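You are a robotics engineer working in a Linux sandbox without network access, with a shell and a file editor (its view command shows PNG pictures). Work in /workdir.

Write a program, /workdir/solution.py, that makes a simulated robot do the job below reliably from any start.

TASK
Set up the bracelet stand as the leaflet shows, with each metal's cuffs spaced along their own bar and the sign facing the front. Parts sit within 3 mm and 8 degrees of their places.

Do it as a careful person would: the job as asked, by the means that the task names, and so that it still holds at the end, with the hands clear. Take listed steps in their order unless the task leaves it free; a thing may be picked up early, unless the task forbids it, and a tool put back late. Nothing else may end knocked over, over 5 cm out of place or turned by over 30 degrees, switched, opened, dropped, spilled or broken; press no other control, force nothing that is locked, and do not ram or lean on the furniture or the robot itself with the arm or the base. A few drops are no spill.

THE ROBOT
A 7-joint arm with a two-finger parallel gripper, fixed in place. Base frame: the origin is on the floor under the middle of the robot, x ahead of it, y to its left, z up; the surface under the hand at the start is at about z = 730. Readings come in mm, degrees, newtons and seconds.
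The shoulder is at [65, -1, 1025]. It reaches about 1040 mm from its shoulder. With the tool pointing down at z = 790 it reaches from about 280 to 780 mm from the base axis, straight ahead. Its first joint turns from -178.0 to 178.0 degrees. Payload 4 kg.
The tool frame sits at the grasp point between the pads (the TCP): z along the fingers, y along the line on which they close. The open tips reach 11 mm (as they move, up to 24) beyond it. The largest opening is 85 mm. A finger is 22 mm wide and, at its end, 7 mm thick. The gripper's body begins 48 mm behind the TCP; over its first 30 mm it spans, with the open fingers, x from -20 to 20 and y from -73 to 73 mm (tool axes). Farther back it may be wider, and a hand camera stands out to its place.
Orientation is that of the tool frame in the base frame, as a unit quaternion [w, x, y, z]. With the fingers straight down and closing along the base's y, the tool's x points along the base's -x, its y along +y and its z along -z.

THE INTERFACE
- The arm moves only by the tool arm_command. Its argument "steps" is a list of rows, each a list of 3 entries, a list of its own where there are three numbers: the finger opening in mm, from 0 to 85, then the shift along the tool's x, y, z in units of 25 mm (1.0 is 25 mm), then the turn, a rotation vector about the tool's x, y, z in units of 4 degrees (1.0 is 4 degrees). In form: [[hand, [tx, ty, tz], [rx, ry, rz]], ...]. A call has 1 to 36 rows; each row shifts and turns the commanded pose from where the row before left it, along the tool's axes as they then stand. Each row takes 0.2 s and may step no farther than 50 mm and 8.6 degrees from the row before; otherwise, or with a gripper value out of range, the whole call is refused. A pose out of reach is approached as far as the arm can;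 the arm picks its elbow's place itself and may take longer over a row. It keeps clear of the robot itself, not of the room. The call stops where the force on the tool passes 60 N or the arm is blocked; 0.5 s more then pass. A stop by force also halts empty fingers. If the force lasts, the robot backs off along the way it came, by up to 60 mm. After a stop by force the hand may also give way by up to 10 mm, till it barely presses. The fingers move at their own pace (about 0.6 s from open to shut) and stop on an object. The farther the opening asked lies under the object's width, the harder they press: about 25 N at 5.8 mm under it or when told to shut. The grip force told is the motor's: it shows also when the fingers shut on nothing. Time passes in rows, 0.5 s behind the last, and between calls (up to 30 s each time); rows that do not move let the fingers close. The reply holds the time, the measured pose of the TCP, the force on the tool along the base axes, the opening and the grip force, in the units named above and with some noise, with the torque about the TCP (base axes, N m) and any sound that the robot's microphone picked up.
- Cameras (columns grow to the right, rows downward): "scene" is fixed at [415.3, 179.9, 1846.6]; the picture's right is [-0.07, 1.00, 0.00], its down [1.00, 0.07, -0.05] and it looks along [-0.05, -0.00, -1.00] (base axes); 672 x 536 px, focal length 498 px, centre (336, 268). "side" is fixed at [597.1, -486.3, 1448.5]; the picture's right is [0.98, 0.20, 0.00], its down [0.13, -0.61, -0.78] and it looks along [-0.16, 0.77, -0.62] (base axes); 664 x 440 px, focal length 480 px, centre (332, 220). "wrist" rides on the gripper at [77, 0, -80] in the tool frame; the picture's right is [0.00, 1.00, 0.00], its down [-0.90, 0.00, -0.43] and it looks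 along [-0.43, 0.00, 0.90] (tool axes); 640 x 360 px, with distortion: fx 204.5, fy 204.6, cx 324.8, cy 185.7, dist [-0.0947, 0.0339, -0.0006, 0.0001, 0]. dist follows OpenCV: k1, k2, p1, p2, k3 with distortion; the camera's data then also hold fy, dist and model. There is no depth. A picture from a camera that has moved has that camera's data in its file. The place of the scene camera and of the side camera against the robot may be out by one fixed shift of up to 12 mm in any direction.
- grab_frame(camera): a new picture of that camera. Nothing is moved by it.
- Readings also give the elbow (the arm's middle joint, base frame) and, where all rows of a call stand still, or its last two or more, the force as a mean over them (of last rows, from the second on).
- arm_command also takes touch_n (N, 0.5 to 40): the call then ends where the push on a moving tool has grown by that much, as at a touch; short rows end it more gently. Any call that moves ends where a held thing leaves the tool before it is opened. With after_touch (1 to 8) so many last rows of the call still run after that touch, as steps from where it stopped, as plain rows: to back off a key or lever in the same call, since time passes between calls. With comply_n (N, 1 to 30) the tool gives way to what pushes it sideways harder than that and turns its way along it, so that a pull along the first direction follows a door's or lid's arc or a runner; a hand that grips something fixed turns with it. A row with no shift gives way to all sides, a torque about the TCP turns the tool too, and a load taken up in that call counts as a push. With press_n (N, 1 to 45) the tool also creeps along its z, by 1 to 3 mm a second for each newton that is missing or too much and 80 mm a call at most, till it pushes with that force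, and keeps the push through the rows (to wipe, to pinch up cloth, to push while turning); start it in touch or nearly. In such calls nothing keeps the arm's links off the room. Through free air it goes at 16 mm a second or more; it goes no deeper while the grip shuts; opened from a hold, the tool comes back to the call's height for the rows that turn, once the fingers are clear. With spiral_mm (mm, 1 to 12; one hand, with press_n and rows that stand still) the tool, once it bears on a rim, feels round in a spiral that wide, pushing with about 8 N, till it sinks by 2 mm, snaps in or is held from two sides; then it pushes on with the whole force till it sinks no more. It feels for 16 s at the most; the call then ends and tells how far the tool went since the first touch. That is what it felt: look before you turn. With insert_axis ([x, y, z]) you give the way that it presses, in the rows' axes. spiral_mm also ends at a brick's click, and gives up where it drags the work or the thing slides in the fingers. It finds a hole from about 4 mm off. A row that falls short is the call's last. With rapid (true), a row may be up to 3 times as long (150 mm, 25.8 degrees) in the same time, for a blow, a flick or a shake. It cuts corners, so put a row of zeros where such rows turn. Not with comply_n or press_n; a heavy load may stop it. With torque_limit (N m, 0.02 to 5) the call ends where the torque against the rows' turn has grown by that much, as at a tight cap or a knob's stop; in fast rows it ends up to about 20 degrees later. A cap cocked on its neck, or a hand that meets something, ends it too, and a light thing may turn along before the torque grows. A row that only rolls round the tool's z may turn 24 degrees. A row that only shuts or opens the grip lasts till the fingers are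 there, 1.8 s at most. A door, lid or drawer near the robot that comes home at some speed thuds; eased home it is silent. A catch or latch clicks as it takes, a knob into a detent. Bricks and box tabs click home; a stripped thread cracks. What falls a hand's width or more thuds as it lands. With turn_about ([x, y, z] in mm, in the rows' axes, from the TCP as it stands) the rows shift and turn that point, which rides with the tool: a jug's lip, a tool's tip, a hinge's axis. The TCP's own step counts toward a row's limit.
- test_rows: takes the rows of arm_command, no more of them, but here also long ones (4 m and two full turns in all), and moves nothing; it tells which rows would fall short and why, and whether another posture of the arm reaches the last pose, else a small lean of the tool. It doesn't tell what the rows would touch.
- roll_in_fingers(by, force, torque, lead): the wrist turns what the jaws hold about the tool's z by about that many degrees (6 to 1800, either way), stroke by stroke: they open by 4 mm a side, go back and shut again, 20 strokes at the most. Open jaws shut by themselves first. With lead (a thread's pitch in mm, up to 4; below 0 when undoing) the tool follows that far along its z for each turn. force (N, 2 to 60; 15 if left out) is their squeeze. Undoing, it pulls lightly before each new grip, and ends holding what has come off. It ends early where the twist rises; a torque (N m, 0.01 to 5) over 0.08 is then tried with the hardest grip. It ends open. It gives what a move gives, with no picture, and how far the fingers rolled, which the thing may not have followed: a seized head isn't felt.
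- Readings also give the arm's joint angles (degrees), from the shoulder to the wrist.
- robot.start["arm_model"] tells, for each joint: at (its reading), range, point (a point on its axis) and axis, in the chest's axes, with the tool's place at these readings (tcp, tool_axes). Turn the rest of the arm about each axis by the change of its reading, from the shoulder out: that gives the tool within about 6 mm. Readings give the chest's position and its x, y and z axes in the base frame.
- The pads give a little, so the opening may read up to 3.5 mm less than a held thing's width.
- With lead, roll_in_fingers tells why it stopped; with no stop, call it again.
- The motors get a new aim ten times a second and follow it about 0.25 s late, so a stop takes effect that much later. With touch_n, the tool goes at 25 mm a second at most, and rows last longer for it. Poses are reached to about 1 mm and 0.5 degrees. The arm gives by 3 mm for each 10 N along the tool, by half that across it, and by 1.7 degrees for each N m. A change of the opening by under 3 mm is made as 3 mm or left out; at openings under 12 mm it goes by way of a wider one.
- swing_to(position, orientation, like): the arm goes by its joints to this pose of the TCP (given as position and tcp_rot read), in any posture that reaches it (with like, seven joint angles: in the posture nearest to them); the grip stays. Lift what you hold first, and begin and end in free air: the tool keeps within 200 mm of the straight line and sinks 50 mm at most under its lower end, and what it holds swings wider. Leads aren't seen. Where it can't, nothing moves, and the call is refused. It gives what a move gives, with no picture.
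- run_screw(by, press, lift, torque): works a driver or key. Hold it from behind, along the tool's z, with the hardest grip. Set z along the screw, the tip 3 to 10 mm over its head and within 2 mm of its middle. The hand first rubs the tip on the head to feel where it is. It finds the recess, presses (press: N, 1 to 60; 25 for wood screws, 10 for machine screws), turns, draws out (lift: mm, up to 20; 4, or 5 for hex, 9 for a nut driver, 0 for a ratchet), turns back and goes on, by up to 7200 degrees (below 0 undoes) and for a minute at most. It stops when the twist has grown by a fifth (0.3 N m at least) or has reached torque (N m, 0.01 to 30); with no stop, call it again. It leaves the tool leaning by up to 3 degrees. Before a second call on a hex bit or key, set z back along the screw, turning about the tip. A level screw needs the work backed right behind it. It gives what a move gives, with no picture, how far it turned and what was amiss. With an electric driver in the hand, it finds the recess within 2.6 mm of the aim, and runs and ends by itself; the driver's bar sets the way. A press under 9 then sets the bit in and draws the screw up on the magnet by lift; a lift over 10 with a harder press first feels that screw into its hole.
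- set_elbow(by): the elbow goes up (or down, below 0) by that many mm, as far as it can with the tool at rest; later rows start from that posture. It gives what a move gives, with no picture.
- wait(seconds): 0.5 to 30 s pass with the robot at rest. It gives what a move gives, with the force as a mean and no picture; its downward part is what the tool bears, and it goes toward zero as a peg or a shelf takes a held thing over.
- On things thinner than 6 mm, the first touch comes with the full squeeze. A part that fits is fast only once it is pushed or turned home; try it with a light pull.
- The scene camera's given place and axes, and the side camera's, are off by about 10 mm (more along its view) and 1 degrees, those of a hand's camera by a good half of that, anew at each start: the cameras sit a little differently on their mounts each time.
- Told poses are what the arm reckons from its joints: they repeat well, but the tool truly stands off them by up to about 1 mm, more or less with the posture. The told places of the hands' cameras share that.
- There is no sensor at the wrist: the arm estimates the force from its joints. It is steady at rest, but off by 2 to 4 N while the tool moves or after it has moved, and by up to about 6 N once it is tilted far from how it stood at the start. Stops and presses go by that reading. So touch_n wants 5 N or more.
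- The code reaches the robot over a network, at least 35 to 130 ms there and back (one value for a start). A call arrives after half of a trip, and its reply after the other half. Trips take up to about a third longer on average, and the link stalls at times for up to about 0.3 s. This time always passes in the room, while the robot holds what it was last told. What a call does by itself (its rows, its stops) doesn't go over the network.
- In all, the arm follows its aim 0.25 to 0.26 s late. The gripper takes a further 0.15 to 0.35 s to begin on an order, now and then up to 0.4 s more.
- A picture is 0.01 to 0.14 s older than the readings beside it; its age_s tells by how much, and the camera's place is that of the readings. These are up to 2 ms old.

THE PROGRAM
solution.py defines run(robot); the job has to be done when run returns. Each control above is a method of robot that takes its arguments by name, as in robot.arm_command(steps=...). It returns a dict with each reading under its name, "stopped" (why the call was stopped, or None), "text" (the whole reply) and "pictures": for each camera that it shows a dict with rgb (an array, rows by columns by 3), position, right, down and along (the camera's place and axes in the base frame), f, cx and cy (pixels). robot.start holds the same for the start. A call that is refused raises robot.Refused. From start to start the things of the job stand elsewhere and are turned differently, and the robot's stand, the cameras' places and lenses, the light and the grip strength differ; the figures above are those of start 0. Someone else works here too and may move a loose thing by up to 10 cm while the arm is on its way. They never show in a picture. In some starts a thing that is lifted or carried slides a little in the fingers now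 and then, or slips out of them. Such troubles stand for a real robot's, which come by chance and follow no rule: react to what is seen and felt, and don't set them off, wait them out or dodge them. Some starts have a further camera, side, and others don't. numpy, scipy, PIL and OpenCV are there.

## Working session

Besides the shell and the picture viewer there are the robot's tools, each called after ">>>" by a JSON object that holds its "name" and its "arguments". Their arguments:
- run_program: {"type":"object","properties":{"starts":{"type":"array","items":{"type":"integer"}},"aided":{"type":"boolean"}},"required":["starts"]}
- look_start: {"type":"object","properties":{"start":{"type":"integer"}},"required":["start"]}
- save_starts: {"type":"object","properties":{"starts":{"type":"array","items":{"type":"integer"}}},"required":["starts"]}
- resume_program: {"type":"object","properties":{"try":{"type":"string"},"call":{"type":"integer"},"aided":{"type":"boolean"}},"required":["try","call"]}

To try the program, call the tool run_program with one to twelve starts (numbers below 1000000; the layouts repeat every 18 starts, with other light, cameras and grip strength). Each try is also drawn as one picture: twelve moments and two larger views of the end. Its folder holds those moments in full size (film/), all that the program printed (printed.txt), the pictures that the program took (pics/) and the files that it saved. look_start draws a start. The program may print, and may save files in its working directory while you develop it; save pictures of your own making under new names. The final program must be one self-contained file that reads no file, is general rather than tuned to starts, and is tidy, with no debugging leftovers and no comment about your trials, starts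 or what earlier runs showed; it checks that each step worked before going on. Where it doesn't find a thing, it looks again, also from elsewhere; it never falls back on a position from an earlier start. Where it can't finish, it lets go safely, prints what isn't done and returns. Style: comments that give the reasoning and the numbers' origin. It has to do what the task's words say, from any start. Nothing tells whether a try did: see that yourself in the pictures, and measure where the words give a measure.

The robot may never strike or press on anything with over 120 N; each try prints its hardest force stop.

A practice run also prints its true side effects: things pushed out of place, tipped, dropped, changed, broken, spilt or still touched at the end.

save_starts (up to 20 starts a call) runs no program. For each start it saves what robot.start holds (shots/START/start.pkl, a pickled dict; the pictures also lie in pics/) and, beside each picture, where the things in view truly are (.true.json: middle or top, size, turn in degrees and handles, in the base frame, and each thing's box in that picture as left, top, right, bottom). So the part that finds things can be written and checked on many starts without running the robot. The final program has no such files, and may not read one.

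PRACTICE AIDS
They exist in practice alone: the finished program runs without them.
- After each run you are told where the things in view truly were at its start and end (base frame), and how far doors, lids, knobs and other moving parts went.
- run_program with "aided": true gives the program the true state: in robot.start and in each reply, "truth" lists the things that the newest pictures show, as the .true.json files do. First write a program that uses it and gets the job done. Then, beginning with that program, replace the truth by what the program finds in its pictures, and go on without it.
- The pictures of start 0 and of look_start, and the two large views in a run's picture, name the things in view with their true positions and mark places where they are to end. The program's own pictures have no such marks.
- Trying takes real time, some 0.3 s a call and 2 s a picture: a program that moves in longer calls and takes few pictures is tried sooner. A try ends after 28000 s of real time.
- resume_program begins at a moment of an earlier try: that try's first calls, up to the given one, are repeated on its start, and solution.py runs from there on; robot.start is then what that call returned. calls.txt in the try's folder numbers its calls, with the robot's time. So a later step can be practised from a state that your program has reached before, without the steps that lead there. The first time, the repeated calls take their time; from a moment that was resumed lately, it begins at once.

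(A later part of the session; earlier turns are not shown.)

```bash
cd /workdir && cat src/i_job.py
```

```text
# ---------------------------------------------------------------- taking and setting a part

def fit_in_hand(bench, view, start):
    """The held part's pose in the tool as the view shows it, and how well it fits.

    Between the pads it can slide down, and swing if it is held beside its middle.
    """
    part, tool = bench.held, bench.tool
    at_pads = turn(Y, np.degrees(np.arctan2(-tool[2, 0], -tool[2, 2])))              # z points down
    lever = apply(inverse(at_pads) @ start, part.shape.middle)[0]
    T, share, seen = refit(bench, part, [view], tool @ start,
                           (0.2, 0.3, 3, 0.3, 3 if abs(lever) > 8 else 0.4, 0.3),
                           axes=inverse(start) @ at_pads)
    log('  in hand', to_twist(inverse(tool) @ T @ inverse(bench.in_hand)), round(share, 2), seen, bench.arm.width)  # DBG
    return inverse(tool) @ T, share


def follow_slide(bench):
    """Compares the held part with how it looked when taken: the errors of the fit cancel in that."""
    view, (then, share_then), skin = bench.look(), bench.as_seen, bench.held.shape.skin
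    now, share = fit_in_hand(bench, view, bench.in_hand)
    for drop in (5, 10):
        if share < 0.75 * share_then:
            lower = pose(-drop * bench.tool[2, :3]) @ bench.in_hand
            now, share = max((now, share), fit_in_hand(bench, view, lower), key=lambda fit: fit[1])
    if share < 0.5 * share_then:
        bench.load = np.vstack([apply(turn(Y, swing), bench.load) for swing in range(-90, 91, 30)])
        raise Trouble(f"the {bench.held.name} has shifted in the fingers")
    slide = from_twist(to_twist(now @ inverse(then)) * (1, 0, 1, 0, 1, 0))           # along the pads
    if np.linalg.norm(apply(slide @ then, skin) - apply(then, skin), axis=1).max() > bench.held.least_slide:
        log('  slid', to_twist(now @ inverse(then)))  # DBG
        bench.in_hand, bench.as_seen = slide @ bench.in_hand, (slide @ then, share_then)
        bench.load = apply(bench.in_hand, skin)


def let_go(bench):
    """Opens the fingers and draws them off."""
    part, tool = bench.held, bench.tool
    bench.arm.set_fingers(bench.grip.opening)
    part.T, bench.held = tool @ bench.in_hand, None
    part.stood_at = part.T
    bench.move([backed(tool, part.overlook)], 15)


def put_back(bench):
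    """Frees the hand after a trouble: lowers the part the way it came, as far as it goes."""
    part, way = bench.held, bench.way_out[::-1]
    if min(apart(bench.tool, T)[0] for T in along_path(way, 3)) > 8:
        bench.travel(way[0])
    bench.move([T for T in way if T[2, 3] < bench.tool[2, 3] + 1] or way[-1:], 10, touch=8)
    let_go(bench)
    part.lost, part.failed = True, part.failed + [way[-1]]


def fetch(bench, part, move):
    """Takes the part and lifts it clear."""
    arm, grip = bench.arm, move.grip
    part.stood_at = part.T
    bench.travel(backed(part.T @ grip.T, part.overlook), grip.opening)
    T, share, _ = refit(bench, part, [bench.look()], part.T, part.slack())
    log(part.name, 'at', to_twist(T), 'moved', to_twist(inverse(part.T) @ T), round(share, 2))  # DBG
    if share < part.good_fit:
        part.lost = True
        raise Trouble(f"the {part.name} is not where it was")
    way_out = [on @ inverse(part.T) @ T @ grip.T for on in [part.T] + move.way_out]
    part.T, part.aims, at = T, part.aims + [move.place], way_out[0]
    above = backed(at, part.overlook)
    touched = bench.move([above, backed(at, 8)], 12, touch=8) or bench.move([at], 5, touch=8)
    log('  down', touched, to_twist(inverse(at) @ bench.tool), arm.reading['ft_force'], arm.reading['joint angles'])  # DBG
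    if touched and bench.tool[2, 3] > at[2, 3] + 2.5:
        bench.move([above], 12)
        part.lost, part.failed = True, part.failed + [at]
        raise Trouble(f"the fingers met something at the {part.name}")
    arm.set_fingers(0)
    # The pads centre the part between them; otherwise it stays where it was.
    beside = to_twist(inverse(bench.tool) @ at)
    bench.held, bench.grip, bench.way_out = part, grip, way_out
    bench.in_hand = shift(beside[0], 0, beside[2]) @ inverse(grip.T)
    bench.load = apply(bench.in_hand, part.shape.skin)
    bench.as_seen = fit_in_hand(bench, bench.view(bench.picture()), bench.in_hand)
    if not bench.fingers_hold(grip) or bench.as_seen[1] < 0.6 * part.good_fit:
        width = arm.width
        let_go(bench)
        part.lost = True
        raise Trouble(f"the fingers, at {width:.0f} mm, do not hold the {part.name} as they should")
    if bench.move(way_out[1:], 12, touch=7):         # more would lift the mat's end
        raise Trouble(f"the {part.name} catches on something")
    follow_slide(bench)


def seat(bench, part, place):
    """Sets the held part in the place, trying a little differently where it meets a rim."""
    for attempt in range(len(ASIDE)):
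        way = part.way_in(place, attempt)
        bench.travel(way[0] @ inverse(bench.in_hand))
        follow_slide(bench)
        tools = [T @ inverse(bench.in_hand) for T in way]
        touched = bench.move(tools[:2], 12, touch=8) or bench.move(tools[2:], 3, touch=part.push)
        short = bench.tool[2, 3] - tools[-1][2, 3]
        log('  seat', attempt, touched, (bench.tool - tools[-1])[:3, 3], bench.arm.reading['ft_force'], bench.arm.reading['joint angles'])  # DBG
        if short < part.caught:
            return let_go(bench)
        bench.move([up(tools[0][2, 3] - bench.tool[2, 3]) @ bench.tool], 10)
    raise Trouble(f"the {part.name} does not go into its place")


def nudge(bench, cuff, place):
    """Shifts a cuff on its bar, if there is a grip for that: drawn off askew, it may lift the bar."""
    move = Planner(bench, cuff).move(cuff.T, place, [[up(2.5) @ cuff.T]])
    if move:
        place = min((place @ twin for twin in cuff.twins), key=lambda twin: apart(twin, cuff.T)[1])
        log('plan nudge', cuff.name, round(move.room, 1), move.grip.width, to_twist(place))  # DBG
        fetch(bench, cuff, move)
        bench.move([T @ inverse(bench.in_hand) for T in straight_down(place, (2.5, -0.7))], 2, touch=8)
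        let_go(bench)
        inspect(bench, cuff, place)
    return bool(move)


def shove(bench, part):
    """Pushes a part that lies too hemmed in for any grip into the open. Tells whether it could try."""
    planner = Planner(bench, part)
    for beside, by in itertools.product((0, 0.7, -0.7), planner.slides()):
        path = planner.push(by, beside)
        if path:
            log('plan shove', part.name, by, to_twist(path[1]))  # DBG
            bench.travel(path[0])
            part.lost = True
            if bench.move(path[1:2], 10, touch=7) or bench.move(path[2:3], 5, touch=10):
                log('  shove touched', bench.tool[:3, 3] - path[1][:3, 3])  # DBG
                path[3:] = [pose(-2 * unit(by)) @ bench.tool @ up(-back) for back in (0, 80)]
            else:
                part.T = part.stood_at = pose(by) @ part.T
            bench.move(path[3:], 12)
            return True
    return False


def inspect(bench, part, place):
    """Measures a part that has been set at place; from low down too, if it seems not to be there."""
    views, starts, middle = [bench.look()], [place], apply(place, part.shape.middle)
    if part.sticks:
        # From above alone, a part that rests on a rim with one end or both looks as if it were home.
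        views += close_views(bench, part, place)
        starts += [pose(middle + 6 * Z) @ turn(axis, 5) @ pose(-middle) @ place for axis in (X, -X, Y, -Y)]
        starts += [up(6) @ place, up(12) @ place]
    for more in (True, True, False):
        home, *stuck = (refit(bench, part, views, start, part.seated_play) for start in starts)
        T, share, _ = max([home] + [result for result in stuck if result[1] > home[1] + 0.05],
                          key=lambda result: result[1])
        log('  inspect', part.name, to_twist(inverse(place) @ T), round(share, 2), home[2], round(home[1], 2), np.array([s[1] for s in stuck]))  # DBG
        part.T = part.stood_at = T
        if more and (share < part.good_fit or not part.is_at(place)):
            views += low_look(bench, part, middle, views[1:])
        else:
            break
    part.lost = share < part.good_fit


def transfer(bench, part, move):
    log('plan', part.name, round(move.room, 1), move.grip.width, len(move.way_out), to_twist(move.place))  # DBG
    fetch(bench, part, move)
    seat(bench, part, move.place)
    inspect(bench, part, move.place)


def carry(bench, part, place):
    """Makes the part's next move towards place. Tells whether there is one."""
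    if isinstance(part, Cuff) and part.off(place)[0] < 15 and nudge(bench, part, place):
        return True
    move = None
    if isinstance(part, Post) and lean_of(part.T[:3, 2]) < 15 and not turn_of_peg(bench, part):
        move = Planner(bench, part).away_from(part.T[:3, 3])         # in the open, the peg shows all round
    if isinstance(part, Sign):
        read_sign(bench, part)
    move = move or Planner(bench, part).plan(place)
    if move:
        transfer(bench, part, move)
        # A cuff may go on swinging by a mm, so it is left with more to spare than other parts.
        if isinstance(part, Cuff) and part.is_at(place) and part.off(place)[0] > 1.8:
            nudge(bench, part, place)
    return bool(move)


def make_room(bench, part, reach):
    """Sets aside the nearest part that is within reach of this one. Tells whether there was one."""
    def gap_to(other):
        return clearance(apply(part.T, part.shape.skin), other.solids(), reach)

    for other in sorted(bench.parts(), key=gap_to):
        bears_nothing = isinstance(other, Cuff) or not over(BOARD, *other.T[:2, 3])
        if other is not part and gap_to(other) < reach and bears_nothing:
            move = Planner(bench, other).away_from(apply(part.T, part.shape.middle))
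            if move:
                leant_on_it = gap_to(other) < 3
                transfer(bench, other, move)
                part.lost = leant_on_it
                return True
    return False


# ---------------------------------------------------------------- the job

# One step of the leaflet: parts that are all alike, and their places in the order of filling.
Step = collections.namedtuple("Step", "parts places")


def note_metal(bench, part, views):
    part.metal = tint(bench, part, part.T, views) if part.colour is None else part.colour
    if part.metal is None:
        part.metal = tint(bench, part, part.T, low_look(bench, part, part.T[:3, 3], []))
    if part.metal is None:
        raise Stuck(f"the metal of a {part.name} is not to be made out")


def survey(bench):
    """Finds the kit, and returns the leaflet's steps."""
    sides = [Side("side", shift(*place, MAT_Z + TAB_DEPTH)) for place in SIDE_HOLDERS]
    bars = [Bar("bar", shift(u, v, MAT_Z + BAR_RADIUS) @ turn(Z, 90)) for u, v in BAR_PLACES]
    cuffs = [Cuff("cuff", T) for T in Cuff.racks]
    sign, post, rings = Sign("sign", Sign.racks[0]), Post("post"), [Ring("ring"), Ring("ring")]
    leaflet = Thing("leaflet", LEAFLET, shift(50, 230, TABLE_Z))
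    bench.things = [*sides, *bars, *cuffs, sign, leaflet, post, *rings]
    pictures = [find_stand(bench)] + tour(bench)
    share = bench.calibrate(pictures)
    if share < 0.7:                                  # over 0.9 is usual
        pictures += tour(bench, 40)
        if bench.calibrate(pictures) < 0.7:
            raise Stuck("the kit does not look as it should")
    log('survey', round(share, 2), to_twist(bench.frame), to_twist(bench.mount_error))  # DBG
    views = [bench.view(picture) for picture in pictures]
    find_leaflet(bench, leaflet, views)
    for part in (*sides, *bars, *cuffs, sign):
        part.T, share, _ = refit(bench, part, nearest(views, part.T[:3, 3], 4), part.T, part.play)
        part.lost = share < part.good_fit
        if share < 0.7: log('  kit', part.name, to_twist(part.T), round(share, 2))  # DBG
    for part in bench.things:
        if part.T is None:                           # post and rings may stand anywhere
            search(bench, part, views, WORK_AREA, 42 if part is post else 12)
        elif part.lost:
            find(bench, part)
    find_all(bench)
    for part in (*cuffs, *rings):
        note_metal(bench, part, views)
    log('metals', [c.metal.round(2).tolist() for c in sorted(cuffs, key=lambda c: -c.metal[0]) + rings])  # DBG
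    # Copper is the reddest of the metals and aluminium the least; brass is yellower than silver.
    cuffs.sort(key=lambda cuff: -cuff.metal[0])
    rings.sort(key=lambda ring: -ring.metal[1])
    steps = [Step(sides, [shift(u, 0, 0) for u in (SLOT_U, -SLOT_U)]),
             Step(bars, [shift(0, v, floor + BAR_END / 2) for v, floor in NOTCHES])]
    for k in (2, 1, 0):
        (v, floor), row = NOTCHES[k], sorted(cuffs[3 * k:3 * k + 3], key=lambda cuff: cuff.T[1, 3])
        hanging = floor + BAR_END / 2 + BAR_RADIUS + CUFF_WALL - CUFF_RADIUS
        steps.append(Step(row, [shift(u, v, hanging) for u in CUFF_PLACES]))
        for cuff in row:
            cuff.name = CUFF_METALS[k] + " cuff"
    steps.append(Step([post], [shift(*HOLE, 0)]))
    for k, (ring, metal) in enumerate(zip(rings, ("brass", "silver"))):
        ring.name = metal + " ring"
        steps.append(Step([ring], [shift(*HOLE, FLANGE_TOP + (k + 0.5) * RING_HEIGHT)]))
    return steps + [Step([sign], [shift(0, SIGN_V, -SIGN_DEPTH)])]


def empty_places(step):
    return [place for place in step.places if not any(part.is_at(place) for part in step.parts)]


def advance(bench, step):
    """Brings one of the step's parts nearer to the first of its empty places."""
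    place = empty_places(step)[0]
    spare = [part for part in step.parts if not any(part.is_at(other) for other in step.places)]
    spare.sort(key=lambda part: not part.aims)
    means = ((carry, place), (make_room, 6), (shove,), (make_room, 40))
    if not any(act(bench, part, *details) for act, *details in means for part in spare):
        raise Stuck(f"there is no room to grip the {spare[0].name}")


def work(bench, steps):
    """Works on the first step that is not done, or no longer, till there is none. After any trouble
    it frees the hand, looks again and goes on."""
    tries = collections.Counter()
    for _ in range(150):
        try:
            if bench.held:
                put_back(bench)
            find_all(bench)
            undone = [k for k, step in enumerate(steps) if empty_places(step)]
            if not undone:
                return
            tries[undone[0]] += 1
            if tries[undone[0]] > 10 + 5 * len(steps[undone[0]].places):
                break
            advance(bench, steps[undone[0]])
        except Trouble as trouble:
            print(f"Trouble: {trouble}.")
            log('TROUBLE', trouble, bench.tool[:3, 3], bench.arm.reading['clock'])  # DBG
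    raise Stuck("the troubles do not end")


def review(bench):
    """Looks over the finished stand for parts that have left their places since."""
    recheck(bench, look_around(bench, (30, 0, 60), 230, (10, 90, 170)))


def leave(bench):
    """Sets down what the hand still holds, and takes the hand up and clear."""
    for _ in range(2):
        try:
            if bench.held:
                put_back(bench)
        except Trouble:
            bench.way_out = [bench.tool, pose((*bench.tool[:2, 3], TABLE_Z + 25), bench.tool[:3, :3])][::-1]
    if bench.frame is not None and not bench.held:
        bench.visit(near_views(bench, BOARD[0], 430, 90))


def run(robot):
    bench, steps = Bench(robot), []
    try:
        steps = survey(bench)
        work(bench, steps)
        review(bench)
        work(bench, steps)
    except (Stuck, robot.Refused) as reason:
        print(f"Stopped: {reason}.")
    leave(bench)
    missing = [step.parts[0].name for step in steps for _ in empty_places(step)] if steps else ["all parts"]
    print("Not in place: " + ", ".join(missing) + "." if missing else "The stand is set up.")
```

```bash
cd /workdir && cat src/f_parts.py
```

```text
# ---------------------------------------------------------------- the parts

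# The tool's pose in the part's frame, the part's thickness there, and the opening around it.
Grip = collections.namedtuple("Grip", "T width opening")

TILTS = (0, 10, -10, 18, -18, 26, -26, 34, -34, 45, -45, 39, -39, 51, -51)
CORNERS = ((1, -1), (-1, 1), (-1, -1), (1, 1))
ASIDE = (0, 1, -1, 0, 2, -2, 3, -3)                  # by how many steps each attempt is varied


def pinch(frame, tips, tilt, width, spare=12):
    """Closes along the frame's y, coming down its z, with the middle of the tips at that point."""
    return Grip(frame @ pose(tips) @ hand_down(0, tilt) @ up(-tip_reach(width)), width, width + spare)


def flat_pinches(frames, width, height, asides=(0,)):
    """Grips on something so high that lies flat about the frames' origins.

    The 22 mm wide tips stay 1.5 mm over what it lies on; if they lean, their lowest corner, which
    then does all the holding, goes nearer. Taken with the hand leaning by 45 degrees one way, the
    thing stands upright when the hand leans the other way.
    """
    return [pinch(frame, (0.2 * tilt + aside, 0, 10 * np.sin(np.radians(abs(tilt))) + 1.5 - height / 2),
                  tilt, width) for aside in asides for tilt in TILTS for frame in frames]


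def lying(axis):
    """The two turns that lay a flat part, with its faces across this axis (x or y), on either face."""
    return [turn(np.cross(axis, Z), angle) for angle in (90, -90)]


def corner_first(place, corner, leans):
    """The way of a tenon into a slot that has only half a mm to spare on each side.

    The part leans, so that one corner of the tenon is lowest. That corner dips in 2 mm short of
    the slot's corner and slides there, a little too far: the arm gives, and the slot's walls set
    the place. Then the part comes upright about that corner.
    """
    tip = apply(place, corner)
    sx, sy = np.sign(tip[:2] - place[:2, 3])
    mouth = 0 if over(BOARD, *tip[:2]) else HOLDER_TOP

    def at(share, aside, depth):
        lean = turn(Y, sx * leans[0] * share) @ turn(X, -sy * leans[1] * share)
        return shift(tip[0] + sx * aside, tip[1] + sy * aside, mouth - depth) @ lean @ pose(-tip) @ place

    return [at(1, -2, -28), at(1, -2, -5), at(1, -2, 2), at(1, 1.2, 2.5), at(0, 0.8, 3.5), at(0, 0, 4.5)]


def straight_down(place, heights=(40, 10, 0.8)):
    return [up(height) @ place for height in heights]


class Thing:
    """Something loose on the table. T is its pose or, while it is lost, where it was last."""

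    def __init__(self, name, shape, T=None):
        self.name, self.shape, self.T, self.lost = name, shape, T, T is None
        self.cached = (None, [])

    def solids(self):
        if not self.lost and self.cached[0] is not self.T:
            self.cached = (self.T, [s.moved(self.T) for s in self.shape.solids])
        return [] if self.lost else self.cached[1]


class Part(Thing):
    """A part of the stand. Each kind tells, besides its shape:

    twins: the turns that it may as well have in its place;
    play, seated_play: how far it may be off along and about its own axes, when it stands as in
        the kit and when it is in its place;
    axis, leans: its axis (a plate's normal), and how that may lean, the likely leans first;
    spins, fine_spins: its turns about the axis that change its outline much, or only in detail;
    stances: the spins that set one of its edges on the ground;
    racks, lies: its places in the kit, and its turns when laid on the table, for changing grips;
    grips(T): the ways to hold it when it is at T, the best first;
    ways_out(T): paths that may lift it clear;
    way_in(place, attempt): its poses from over a place to where it is let go.
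    """
    twins, spins, stances, fine_spins, racks = HALF_TURN, (0,), (0,), (0,), ()
    seated_play = (0.5, 0.5, 2, 1, 1, 1)
    good_fit = 0.62                                  # share of edge points on edges; 0.8 to 1 is usual
    unmistaken = 1.15                                # share plus likeness; racks can fake 1.05 of a sign
    wall = None                                      # points that show its metal, if that matters
    push = 8                                         # N, at which its way in is given up
    caught = 6                                       # mm short of its place, it can only drop home
    snug = 0                                         # mm of room that its place lacks for any grip
    sticks = True                                    # whether it can stay up on its place's rim
    leeway = 3.5                                     # mm; slots hold a part home, or else 6 mm off or more
    least_slide = 2                                  # mm; less of a change in the hand may be the fit's error
    overlook = 55                                    # mm over the grip, the part shows past the tips

    def __init__(self, name, T=None):
        super().__init__(name, self.shape, T)
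        self.metal = self.colour = None              # its tint as first seen, and as last seen
        self.stood_at = T                            # its last pose out of the hand
        self.aims = []                               # the places that it has been taken up for
        self.failed = []                             # poses of the tool that did not get hold of it

    def slack(self):
        """Once it is out of the kit's order, one picture adds little to those that found it."""
        return self.play if lean_of(self.T[:3, 2]) < 3 else (0.7, 0.7, 0.7, 1, 1, 1)

    def ways_out(self, T):
        return [[up(self.overlook) @ T]]

    def is_slot(self, place):
        return clearance(apply(place, self.shape.skin), FIXTURES.solids, 0) < -3

    def off(self, place):
        """By how many mm and degrees it misses that place."""
        middle = pose(self.shape.middle)
        return min((apart(self.T @ twin @ middle, place @ middle) for twin in self.shape.twins),
                   key=lambda miss: miss[1])

    def is_at(self, place):
        """Of the 8 degrees that the task allows, 2 are left for the error of the measurement."""
        return not self.lost and np.all(np.less(self.off(place), (self.leeway, 6)))


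class Side(Part):
    shape, twins, play, overlook, push = SIDE, (np.eye(4),), (1.5, 1.5, 1, 1, 1, 1), 72, 22
    axis, spins, lies = X, range(0, 360, 6), lying(X)
    stances = (0, 28, -28, 90, -90, 154, -154, 180)
    leans = ((90, 83, 97, 76, 104), (0, 180, 9, 171), (17, 163), (*range(25, 70, 7), *range(113, 158, 7)))

    def grips(self, T):
        # On the middle step, near over the centre of mass; the high step passes under the palm.
        grips = [pinch(shift(0, 12, 76) @ turn(Z, yaw), (0, 0, 0), tilt, 9, 13)
                 for tilt in TILTS for yaw in (90, -90)]
        # Lying, it fits between the fingers only across its high step and across its low end.
        for site, width in ((shift(0, 58, 112), 54), (shift(0, -76, 35) @ turn(X, 90), 70)):
            grips += flat_pinches([site @ face @ half for face in self.lies for half in HALF_TURN], width, 9)
        return grips

    def way_in(self, place, attempt):
        if not self.is_slot(place):
            return straight_down(place)
        # Seen edge-on, a swing between the pads hardly shows; later attempts allow for one.
        sx, sy = CORNERS[attempt % 4]
        swung = place @ up(90) @ turn(X, 2 * ASIDE[attempt]) @ up(-90)
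        return corner_first(swung, (4.5 * sx, 60 * sy, -TAB_DEPTH), (6, 3)) + [swung]


class Bar(Part):
    shape, twins, play, seated_play = BAR, BAR.twins, (3, 3, 0.5, 6, 0.3, 2), (2, 0.5, 2, 1, 1, 0.3)
    axis, fine_spins, lies = X, range(0, 90, 15), (np.eye(4),)
    leans = ((90, 84), (78, 71, 64), (56, 48, 40, 30, 20))

    def grips(self, T):
        # Off the middle towards the camera, which then has the near end in view. If it has
        # rolled, the hand leans in the end so that the square ends meet their notches.
        frames = [roll @ half for roll in levelled(T, X) for half in HALF_TURN]
        return [pinch(frame, (along, 0, -6), tilt, 2 * BAR_RADIUS, 14) for tilt in TILTS[:7]
                for along in (25, 50, 0, -50, 80, -80) for frame in frames]

    def way_in(self, place, attempt):
        # The notches' chamfers lead it in across; lengthwise the velvet has 1.5 mm to spare. Its
        # ends may be rolled by 5 degrees at most, and it rolls a little as the fingers close on it.
        along, roll = (0, 0, 0, 2, 0, 0, -2, 0)[attempt], (0, 8, -8, 0, 16, -16, 0, 0)[attempt]
        return straight_down(shift(along, 0, 0) @ place @ turn(X, roll), (45, 20, 0.3))


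class Cuff(Part):
    shape, twins, snug, overlook, sticks = CUFF, HALF_TURN, 2, 62, False
    leeway = 2.3                                     # no slot guides it: the task's 3 mm, less a fit's error
    good_fit, unmistaken = 0.5, 0.8                  # its edges fade where it mirrors the ground
    play, seated_play = (3, 0.3, 0.3, 0.5, 2, 4), (2, 1, 0.5, 3, 2, 3)
    axis, fine_spins, lies = X, range(0, 360, 20), [np.eye(4)] + lying(X)
    leans = ((0, 90, 76), (15, 30, 45, 60))
    racks = [shift(u, v, RAIL_TOP + CUFF_WALL - CUFF_RADIUS) for v in RACK_V for u in RACK_PLACES]
    wall = CUFF_RADIUS * np.array([heading(90, angle) for angle in range(-30, 211, 6)])

    def grips(self, T):
        # Edge to edge on the front of the arc: over the top the fingers would meet the bar.
        grips = [pinch(turn(Z, yaw), (-26 + 0.45 * min(tilt, 0), 0, -8 - 0.25 * abs(tilt)), tilt, CUFF_WIDTH)
                 for yaw in (90, -90) for tilt in (0, 5, -5, 10, -10, 15, 20, 25, 30)]
        # Rolled, it is taken edge to edge wherever the hand gets at its wall.
        for tilt, at, yaw in itertools.product((0, 20, -20, 40, -40, 60, -60, 80, -80),
                                               (0, 25, -25, 50, -50, 75, -75, 100, -100), (90, -90)):
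            grips.append(pinch(turn(X, at) @ up(CUFF_RADIUS - 1) @ turn(X, tilt) @ turn(Z, yaw),
                               (0, 0, -7), 0, CUFF_WIDTH))
        # Flat or on its back, it is taken across a diameter that keeps clear of its gap.
        spins = [turn(X, angle) for angle in (0, 20, -20, 40, -40)]
        spins += [spin for spin in levelled(T, X) if spin[1, 1] > 0.7]
        for spin in spins:
            grips += flat_pinches([spin @ face @ half for face in lying(X) for half in HALF_TURN],
                                  2 * CUFF_RADIUS, CUFF_WIDTH)
        # Hemmed in, by its wall, which bends by 2.3 mm over the width of a pad.
        frames = [turn(X, at) @ shift(0, CUFF_RADIUS - 2, 0) @ face @ half
                  for at in range(-30, 211, 20) for face in lying(X) for half in HALF_TURN]
        return grips + flat_pinches(frames, CUFF_WALL + 2.3, CUFF_WIDTH)

    def ways_out(self, T):
        # Rolled on a rail or bar, it is first lifted till that is at its centre, then drawn off.
        return super().ways_out(T) + [[up(lift) @ T, up(lift) @ T @ up(38), up(self.overlook) @ T @ up(38)]
                                      for lift in (23, 15)]

    def way_in(self, place, attempt):
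        # The gap passes the bar with 3 mm to spare on either side. It is set down, as a fall
        # would leave it swinging, and settles by half a mm to the front, where it was held.
        aside = shift(0, 2.5 * ASIDE[attempt], 0)
        return straight_down(aside @ place, (74, 57, 22)) + straight_down(shift(0, 0.5, 0) @ place, (12, -0.7))


class Post(Part):
    shape, twins, play, overlook, push = POST, POST.twins, (1, 1, 0.5, 0.5, 0.5, 0.01), 66, 22
    axis, fine_spins, lies, good_fit, unmistaken = Z, range(0, 90, 15), (np.eye(4),), 0.5, 0.8
    leans = ((0,), (68, 80, 92, 104), (14, 28, 42, 56, 116, 130))

    def grips(self, T):
        # By its shaft, just over the flange.
        level = levelled(T, Z)
        spins = level + [turn(Z, yaw) for yaw in range(0, 360, 15) if lean_of(T[:3, 2]) < 15]
        grips = [pinch(spin, (0, 0, 14 + 0.2 * abs(tilt)), tilt, 16.6, 20) for tilt in TILTS for spin in spins]
        # Lying, also across its shaft or flange, and from aside: both are round.
        for aside, (z, width), tilt in itertools.product((0, 12, -12, 24, -24), ((24, 16.6), (5, 29.2)), TILTS[::2]):
            grips += [pinch(spin @ turn(Z, aside), (3 * s, 0, z), s * (90 + way * tilt), width, 9)
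                      for spin in level for s in (1, -1) for way in (1, -1)]
        return grips

    def way_in(self, place, attempt):
        if not self.is_slot(place):
            return straight_down(place)
        # The peg may be turned by 4 degrees at most; later attempts try to either side.
        sx, sy = CORNERS[attempt % 4]
        turned = place @ turn(Z, 4 * ASIDE[attempt])
        return corner_first(turned, (6.9 * sx, 6.9 * sy, -PEG_DEPTH), (6, 6)) + [turned]


class Ring(Part):
    shape, play, seated_play = RING, (0.8, 0.8, 0.3, 0.3, 0.3, 0.01), (0.3, 0.3, 1, 1, 1, 0.01)
    twins = [turn(Z, angle) @ flip for angle in range(0, 360, 15) for flip in RING.twins]
    axis, leans, lies, caught, sticks = Z, ((0,), (35, 60, 90)), (np.eye(4),), 30, False
    good_fit, unmistaken = 0.38, 0.8                 # its edges lie too close together to be told apart
    wall = 11 * np.array([heading(angle) for angle in range(0, 360, 10)])

    def off(self, place):
        return apart(self.T, place)[0], 90 - abs(90 - lean_of(self.T[:3, 2]))

    def grips(self, T):
        # A leaning ring is taken across its level diameter.
        frames = self.twins if abs(T[2, 2]) > 0.97 else [
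            spin @ flip for spin in levelled(T, Z) for flip in RING.twins]
        return flat_pinches(frames, 22, RING_HEIGHT, (0, -5, 5))

    def way_in(self, place, attempt):
        return straight_down(place, (85 - place[2, 3], 68 - place[2, 3], 0.5))


class Sign(Part):
    shape, twins, play, push, caught = SIGN, (np.eye(4),), (1.5, 1, 1, 1.5, 0.5, 1), 22, 2.5
    axis, spins, lies = Y, range(0, 180, 8), [np.eye(4)] + lying(Y)
    leans, stances = ((0, 90, 80, 10), (19, 30, 40, 50, 60, 70)), (0, 90)
    least_slide = 8                                  # the camera has the held sign edge-on
    # A lying sign cannot be taken by its faces: it is first stood on end in its holder.
    racks = [shift(*SIGN_HOLDER, MAT_Z) @ half @ stance for half in HALF_TURN for stance in (
        np.eye(4), shift(-21, 0, 70) @ turn(Y, 90), shift(21, 0, 70) @ turn(Y, -90))]

    def grips(self, T):
        # By its top edge, between two cuffs: the copper cuffs hang only 10 mm behind it.
        grips = [pinch(half, (along + 0.5 * tilt, 0, 42 - 7 + 0.1 * abs(tilt)), tilt, 6, 7)
                 for tilt in (0, 4, -4, 8, -8, 12, -12, 16, -16) for along in (27.5, -27.5) for half in HALF_TURN]
        grips += [pinch(half, (-np.sign(tilt) * 52, 0, 26), tilt, 6) for tilt in TILTS[9:] for half in HALF_TURN]
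        # Lying, across its width; less deep if it slopes, for the sake of the lower finger.
        frames = [shift(along, 0, 21) @ face @ half
                  for along in (0, 30, -30, 55, -55) for face in lying(Y) for half in HALF_TURN]
        return grips + flat_pinches(frames, 42, 6) + flat_pinches(frames, 42, 3)

    def way_in(self, place, attempt):
        if not self.is_slot(place):
            return straight_down(place)
        # In the stand the knuckles would meet the front bar any deeper, so it drops the rest.
        corners = [(x, y, z) for x in (70, -70) for y in (-3, 3) for z in (0, 42)]
        lowest = sorted(corners, key=lambda corner: np.round(apply(place, corner)[[2, 1]]).tolist())
        return corner_first(place, lowest[attempt % 2], (2, 3))
```

```bash
cd /workdir && cat src/h_plan.py
```

```text
# ---------------------------------------------------------------- planning a move

AMPLE_ROOM = 4
FAIR_ROOM = 0.7                                      # with less, a further stop is the safer way
LEAST_ROOM = -1.5                                    # the hand's solids are a little generous
HANDY_REACH = (380, 680)                             # from the robot's axis, most grips can be had
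MOST_LEAN = 57                                       # degrees; beyond, the wrist gets near the table

# Take the part with grip, lift it along way_out and set it at place, with so much room for the hand.
Move = collections.namedtuple("Move", "room grip way_out place")


def backed(tool, distance):
    """The tool drawn upwards in the plane of its pads, so that open fingers slide off a part."""
    closing = tool[:3, 1]
    return pose(distance * unit(Z - closing[2] * closing)) @ tool


def lean_of_hand(tool):
    return lean_of(-tool[:3, 2])


class Planner:
    """Finds grips and moves for one part, among the other things as they now lie."""

    def __init__(self, bench, part):
        self.bench, self.part, self.obstacles = bench, part, bench.obstacles([part])
        self.rooms, self.grip_lists = {}, {}         # a search for stops asks for the same ones often

    def hand_room(self, poses, opening):
        return self.bench.room(poses, opening, self.obstacles, spacing=4, enough=AMPLE_ROOM + 1)

    def room_for(self, grip, way):
        """The open hand's clearance along a way that ends at the part, less a little if awkward."""
        key = (grip.opening, np.round(way, 2).tobytes())
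        if key not in self.rooms:
            self.rooms[key], joints = -np.inf, self.bench.posture(way[-1])
            if joints is not None and self.bench.posture(way[0]) is not None:
                # The tips come close to the ground by design: there they only must not touch it.
                room = self.hand_room([backed(way[-1], 3)] + way[:-1], grip.opening)
                if room > LEAST_ROOM and self.hand_room(way[-1:], grip.width) > min(room - 1, 0.2):
                    self.rooms[key] = room - abs(joints[6]) / 250 - lean_of_hand(way[-1]) / 200
        return self.rooms[key]

    def grips(self, T):
        """The part's grips at T from above, but for those that have failed there."""
        key = T.tobytes()
        if key not in self.grip_lists:
            self.grip_lists[key] = [
                grip for grip in self.part.grips(T) if lean_of_hand(T @ grip.T) < MOST_LEAN
                and not any(max(apart(T @ grip.T, other)) < 9 for other in self.part.failed)]
        return self.grip_lists[key]

    def end_of(self, grip, place):
        """The room that this grip has at place, and the twin of place where it has the most."""
        best = (-np.inf, place)
        for end in (place @ twin for twin in self.part.twins):
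            if lean_of_hand(end @ grip.T) < MOST_LEAN:
                way = [T @ grip.T for T in self.part.way_in(end, 0)]
                room = self.room_for(grip, [backed(way[-1], self.part.overlook)] + way)
                if room > best[0] + 0.01:
                    best = (room, end)
        return best

    def ways_out(self, T):
        """Paths on which the part at T catches on nothing: the first of its own ways or else, for
        each of 8 headings, the shortest that draws it level from under what is over it."""
        points, top = self.part.shape.edges[:, :3], up(self.part.overlook)
        allowed = clearance(apply(T, points), self.obstacles, 0) - 1

        def is_free(way):
            return all(clearance(apply(on, points), self.obstacles, 0) > allowed
                       for on in along_path([T] + way, 3))

        def drawn(by):
            return [up(2.5) @ T, pose(by + 2.5 * Z) @ T, pose(by) @ top @ T]

        ways = [way for way in self.part.ways_out(T) if is_free(way)][:1]
        for ahead in map(heading, range(0, 360, 45)) if not ways else ():
            free = (drawn((far + 5) * ahead) for far in (5, 15, 25, 40, 60, 85, 115)  # 5 mm to spare
                    if is_free(drawn(far * ahead)) and is_free(drawn((far + 5) * ahead)))
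            ways += itertools.islice(free, 1)
        return sorted(ways, key=lambda way: apart(way[-1], T)[0])

    def move(self, T, place, ways_out, tight=False):
        """The first of the part's grips with ample room at T and at place, else the one with the most.

        For a tight move the fingers open by only 2.5 mm a side, and may brush what is around.
        """
        part, best = self.part, Move(LEAST_ROOM if tight else FAIR_ROOM, None, None, None)
        ups = np.array([(place @ twin)[2, :3] for twin in part.twins])
        for grip in self.grips(T) if ways_out else ():
            if np.min(ups @ grip.T[:3, 2]) > -np.cos(np.radians(MOST_LEAN)):
                continue
            tool, grip = T @ grip.T, grip._replace(opening=grip.width + 5) if tight else grip
            room = self.room_for(grip, [backed(tool, by) for by in (part.overlook, 20, 0)])
            if room > best.room:
                room_there, end = self.end_of(grip, place)
                room = min(room, room_there + part.snug)
            for way in ways_out:
                if room > best.room and self.bench.posture(way[-1] @ grip.T) is not None:
                    lifted = along_path([tool] + [on @ grip.T for on in way], 20)
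                    room_out = min(room, self.hand_room(lifted, grip.width) + 1)
                    if room_out > best.room:
                        best = Move(room_out, grip, way, end)
            if best.room > AMPLE_ROOM:
                break
        return best if best.grip else None

    def open_places(self, lies):
        """The most open spot of level ground for the part, for each of these turns and 8 headings."""
        shape, places = self.part.shape, []
        solids = self.bench.solids([self.part]) + FIXTURES.solids[2:] + SURROUNDINGS[1:]
        u, v = np.meshgrid(*map(np.arange, *WORK_AREA, (10, 10)))
        level = ground(u, v).astype(np.float32)
        spots = np.c_[u.ravel(), v.ravel(), level.ravel() + 5]
        room = np.min([s.distance(spots) for s in solids], axis=0).reshape(u.shape)
        room = np.float32(np.minimum(room, 90) * over(TABLE, u, v, -30))
        if shape.radius < 80:                        # a small or thin part could drop into a slot
            room *= ~over(BOARD, u, v)
        reach = np.linalg.norm(apply(self.bench.frame, spots)[:, :2], axis=1).reshape(u.shape)
        for lie, yaw in itertools.product(lies, range(0, 360, 45)):
            T = turn(Z, yaw) @ lie @ pose(-shape.middle)
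            skin, footprint = apply(T, shape.skin), np.zeros((25, 25), np.uint8)
            footprint[tuple(np.round(skin[:, 1::-1].T / 10).astype(int) + 12)] = 1
            free = cv2.erode(room, footprint, borderValue=0) * (np.clip(reach, *HANDY_REACH) == reach)
            free *= cv2.erode(level, footprint) == cv2.dilate(level, footprint)
            if free.max() > 8:
                spot = spots[np.argmax(free - abs(reach - np.mean(HANDY_REACH)) / 30)]
                places.append(pose(spot) @ up(-5 - skin[:, 2].min()) @ T)
        return places

    def stops(self):
        """The places where the part can be set down for a while."""
        part, others = self.part, self.bench.solids([self.part])
        # A part that has fallen into a tight spot may first have to be lifted out just as it lies.
        as_it_lies = [pose(rotation=part.T[:3, :3])] if lean_of(part.T[:3, 2]) > 15 else []
        racks = [T for T in part.racks if clearance(apply(T, part.shape.skin), others) > 15]
        return racks + self.open_places([*part.lies, *as_it_lies])

    def away_from(self, spot):
        """A move to a stop that leaves the hand room at that spot, or None.

        Whatever only leans on the part slides off as it is lifted.
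        """
        part = self.part
        ways_out = self.ways_out(part.T) or part.ways_out(part.T)[:1]
        far = [T for T in self.stops() if np.linalg.norm(apply(T, part.shape.skin) - spot, axis=1).min() > 70]
        return next(filter(None, (self.move(part.T, T, ways_out, tight)
                                  for tight in (False, True) for T in far)), None)

    def plan(self, place):
        """The part's next move: to place if some grip allows that, else to where it can be taken
        anew, on the way with the fewest such stops. None if there is no way."""
        part, ways_out = self.part, self.ways_out(self.part.T)
        direct = self.move(part.T, place, ways_out)
        if direct or not ways_out:
            return direct
        all_stops = [(T, self.ways_out(T)) for T in self.stops()]
        for tight in (False, True):
            stops, ends = all_stops, [place]
            while ends:
                first = next(filter(None, (self.move(part.T, end, ways_out, tight) for end in ends)), None)
                if first:
                    return first
                leads_on = [any(self.move(T, end, ways, tight) for end in ends) for T, ways in stops]
                ends = [T for (T, _), leads in zip(stops, leads_on) if leads]
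                stops = [stop for stop, leads in zip(stops, leads_on) if not leads]
        return None

    def slides(self):
        """Level shifts that the part is free to make, those that take it most into the open first."""
        part, skin = self.part, apply(self.part.T, self.part.shape.skin)
        foot = min(skin[:, 2].mean(), skin[:, 2].min() + 9.5)        # what is lower hardly hinders a grip
        walls = [s for s in self.obstacles if s.bounds[1, 2] > foot]
        gap, own_yaw = clearance(skin, self.obstacles, 0), np.degrees(np.arctan2(part.T[1, 0], part.T[0, 0]))

        def worth(points):
            reach = np.linalg.norm(apply(self.bench.frame, points.mean(axis=0))[:2])
            space = np.min([s.distance(points) for s in walls], axis=0)
            return np.minimum(space, 50).mean() - abs(reach - np.clip(reach, *HANDY_REACH)) / 15

        found, rim = [], max(rim for rim in range(-30, 30, 2) if over(TABLE, *skin[:, :2].T, -rim - 2).all())
        for yaw in range(0, 360, 15) if gap > -4 else ():    # deeper in a solid, it stands in a holder
            best = (worth(skin) + 0.5, None)
            for distance in range(5, 201, 5):
                by = distance * heading(own_yaw + yaw)
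                on_table = over(TABLE, *(skin + by)[:, :2].T, -rim).all()
                if not on_table or clearance(skin + by, self.obstacles, 0) < gap - 1.5:
                    break
                best = max(best, (worth(skin + by) - distance / 50, by), key=lambda slide: slide[0])
            found.append(best)
        found = [by for _, by in sorted(found, key=lambda slide: -slide[0]) if by is not None]
        return found + [by / 2 for by in found if np.linalg.norm(by) > 25]

    def push(self, by, beside=0):
        """The path of the shut fingers that pushes the part by that shift, or None. Low down and in
        line with its middle, it neither tips nor turns much; beside is a share of its half width."""
        bench, part, ahead, across = self.bench, self.part, unit(by), unit(np.cross(Z, by))
        skin = apply(part.T, part.shape.skin)
        aim = apply(part.T, part.shape.middle) + beside * np.ptp(skin @ across) / 2 * across
        heights = np.arange(skin[:, 2].min() + 4, skin[:, 2].max() - 2, 6)[:5]
        for tilt, height, aside in itertools.product((0, 20, -20, 40, -40, 52, -52), heights, (90, -90, 0, 180)):
            yaw = np.degrees(np.arctan2(by[1], by[0])) + aside
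            corner = 11 * np.sin(np.radians(abs(tilt)))      # the tips' lowest corner, under their middle
            tool = shift(*aim[:2], height + corner) @ hand_down(yaw, tilt) @ up(-tip_reach(0))
            hand = apply(tool, hand_skin(0, 4))
            hand = hand[hand[:, 2] < skin[:, 2].max() + 1]
            back = next((back for back in np.arange(part.shape.radius + 60, -20, -3)
                         if clearance(hand - back * ahead, part.solids(), 1) < 1), None)
            if back is not None:
                start, end = pose(-(back + 7) * ahead) @ tool, pose(by - back * ahead) @ tool
                off = pose(-6 * ahead) @ end
                path = [start @ up(-80), start, end, off, off @ up(-80)]
                if (self.hand_room(path, 0) > 1 and all(bench.posture(T) is not None for T in path)
                        and bench.room(along_path(path[:2], 10), 0, part.solids(), spacing=4) > 2
                        and self.hand_room(along_path(path, 10), 0) > 1):
                    return path
        return None
```

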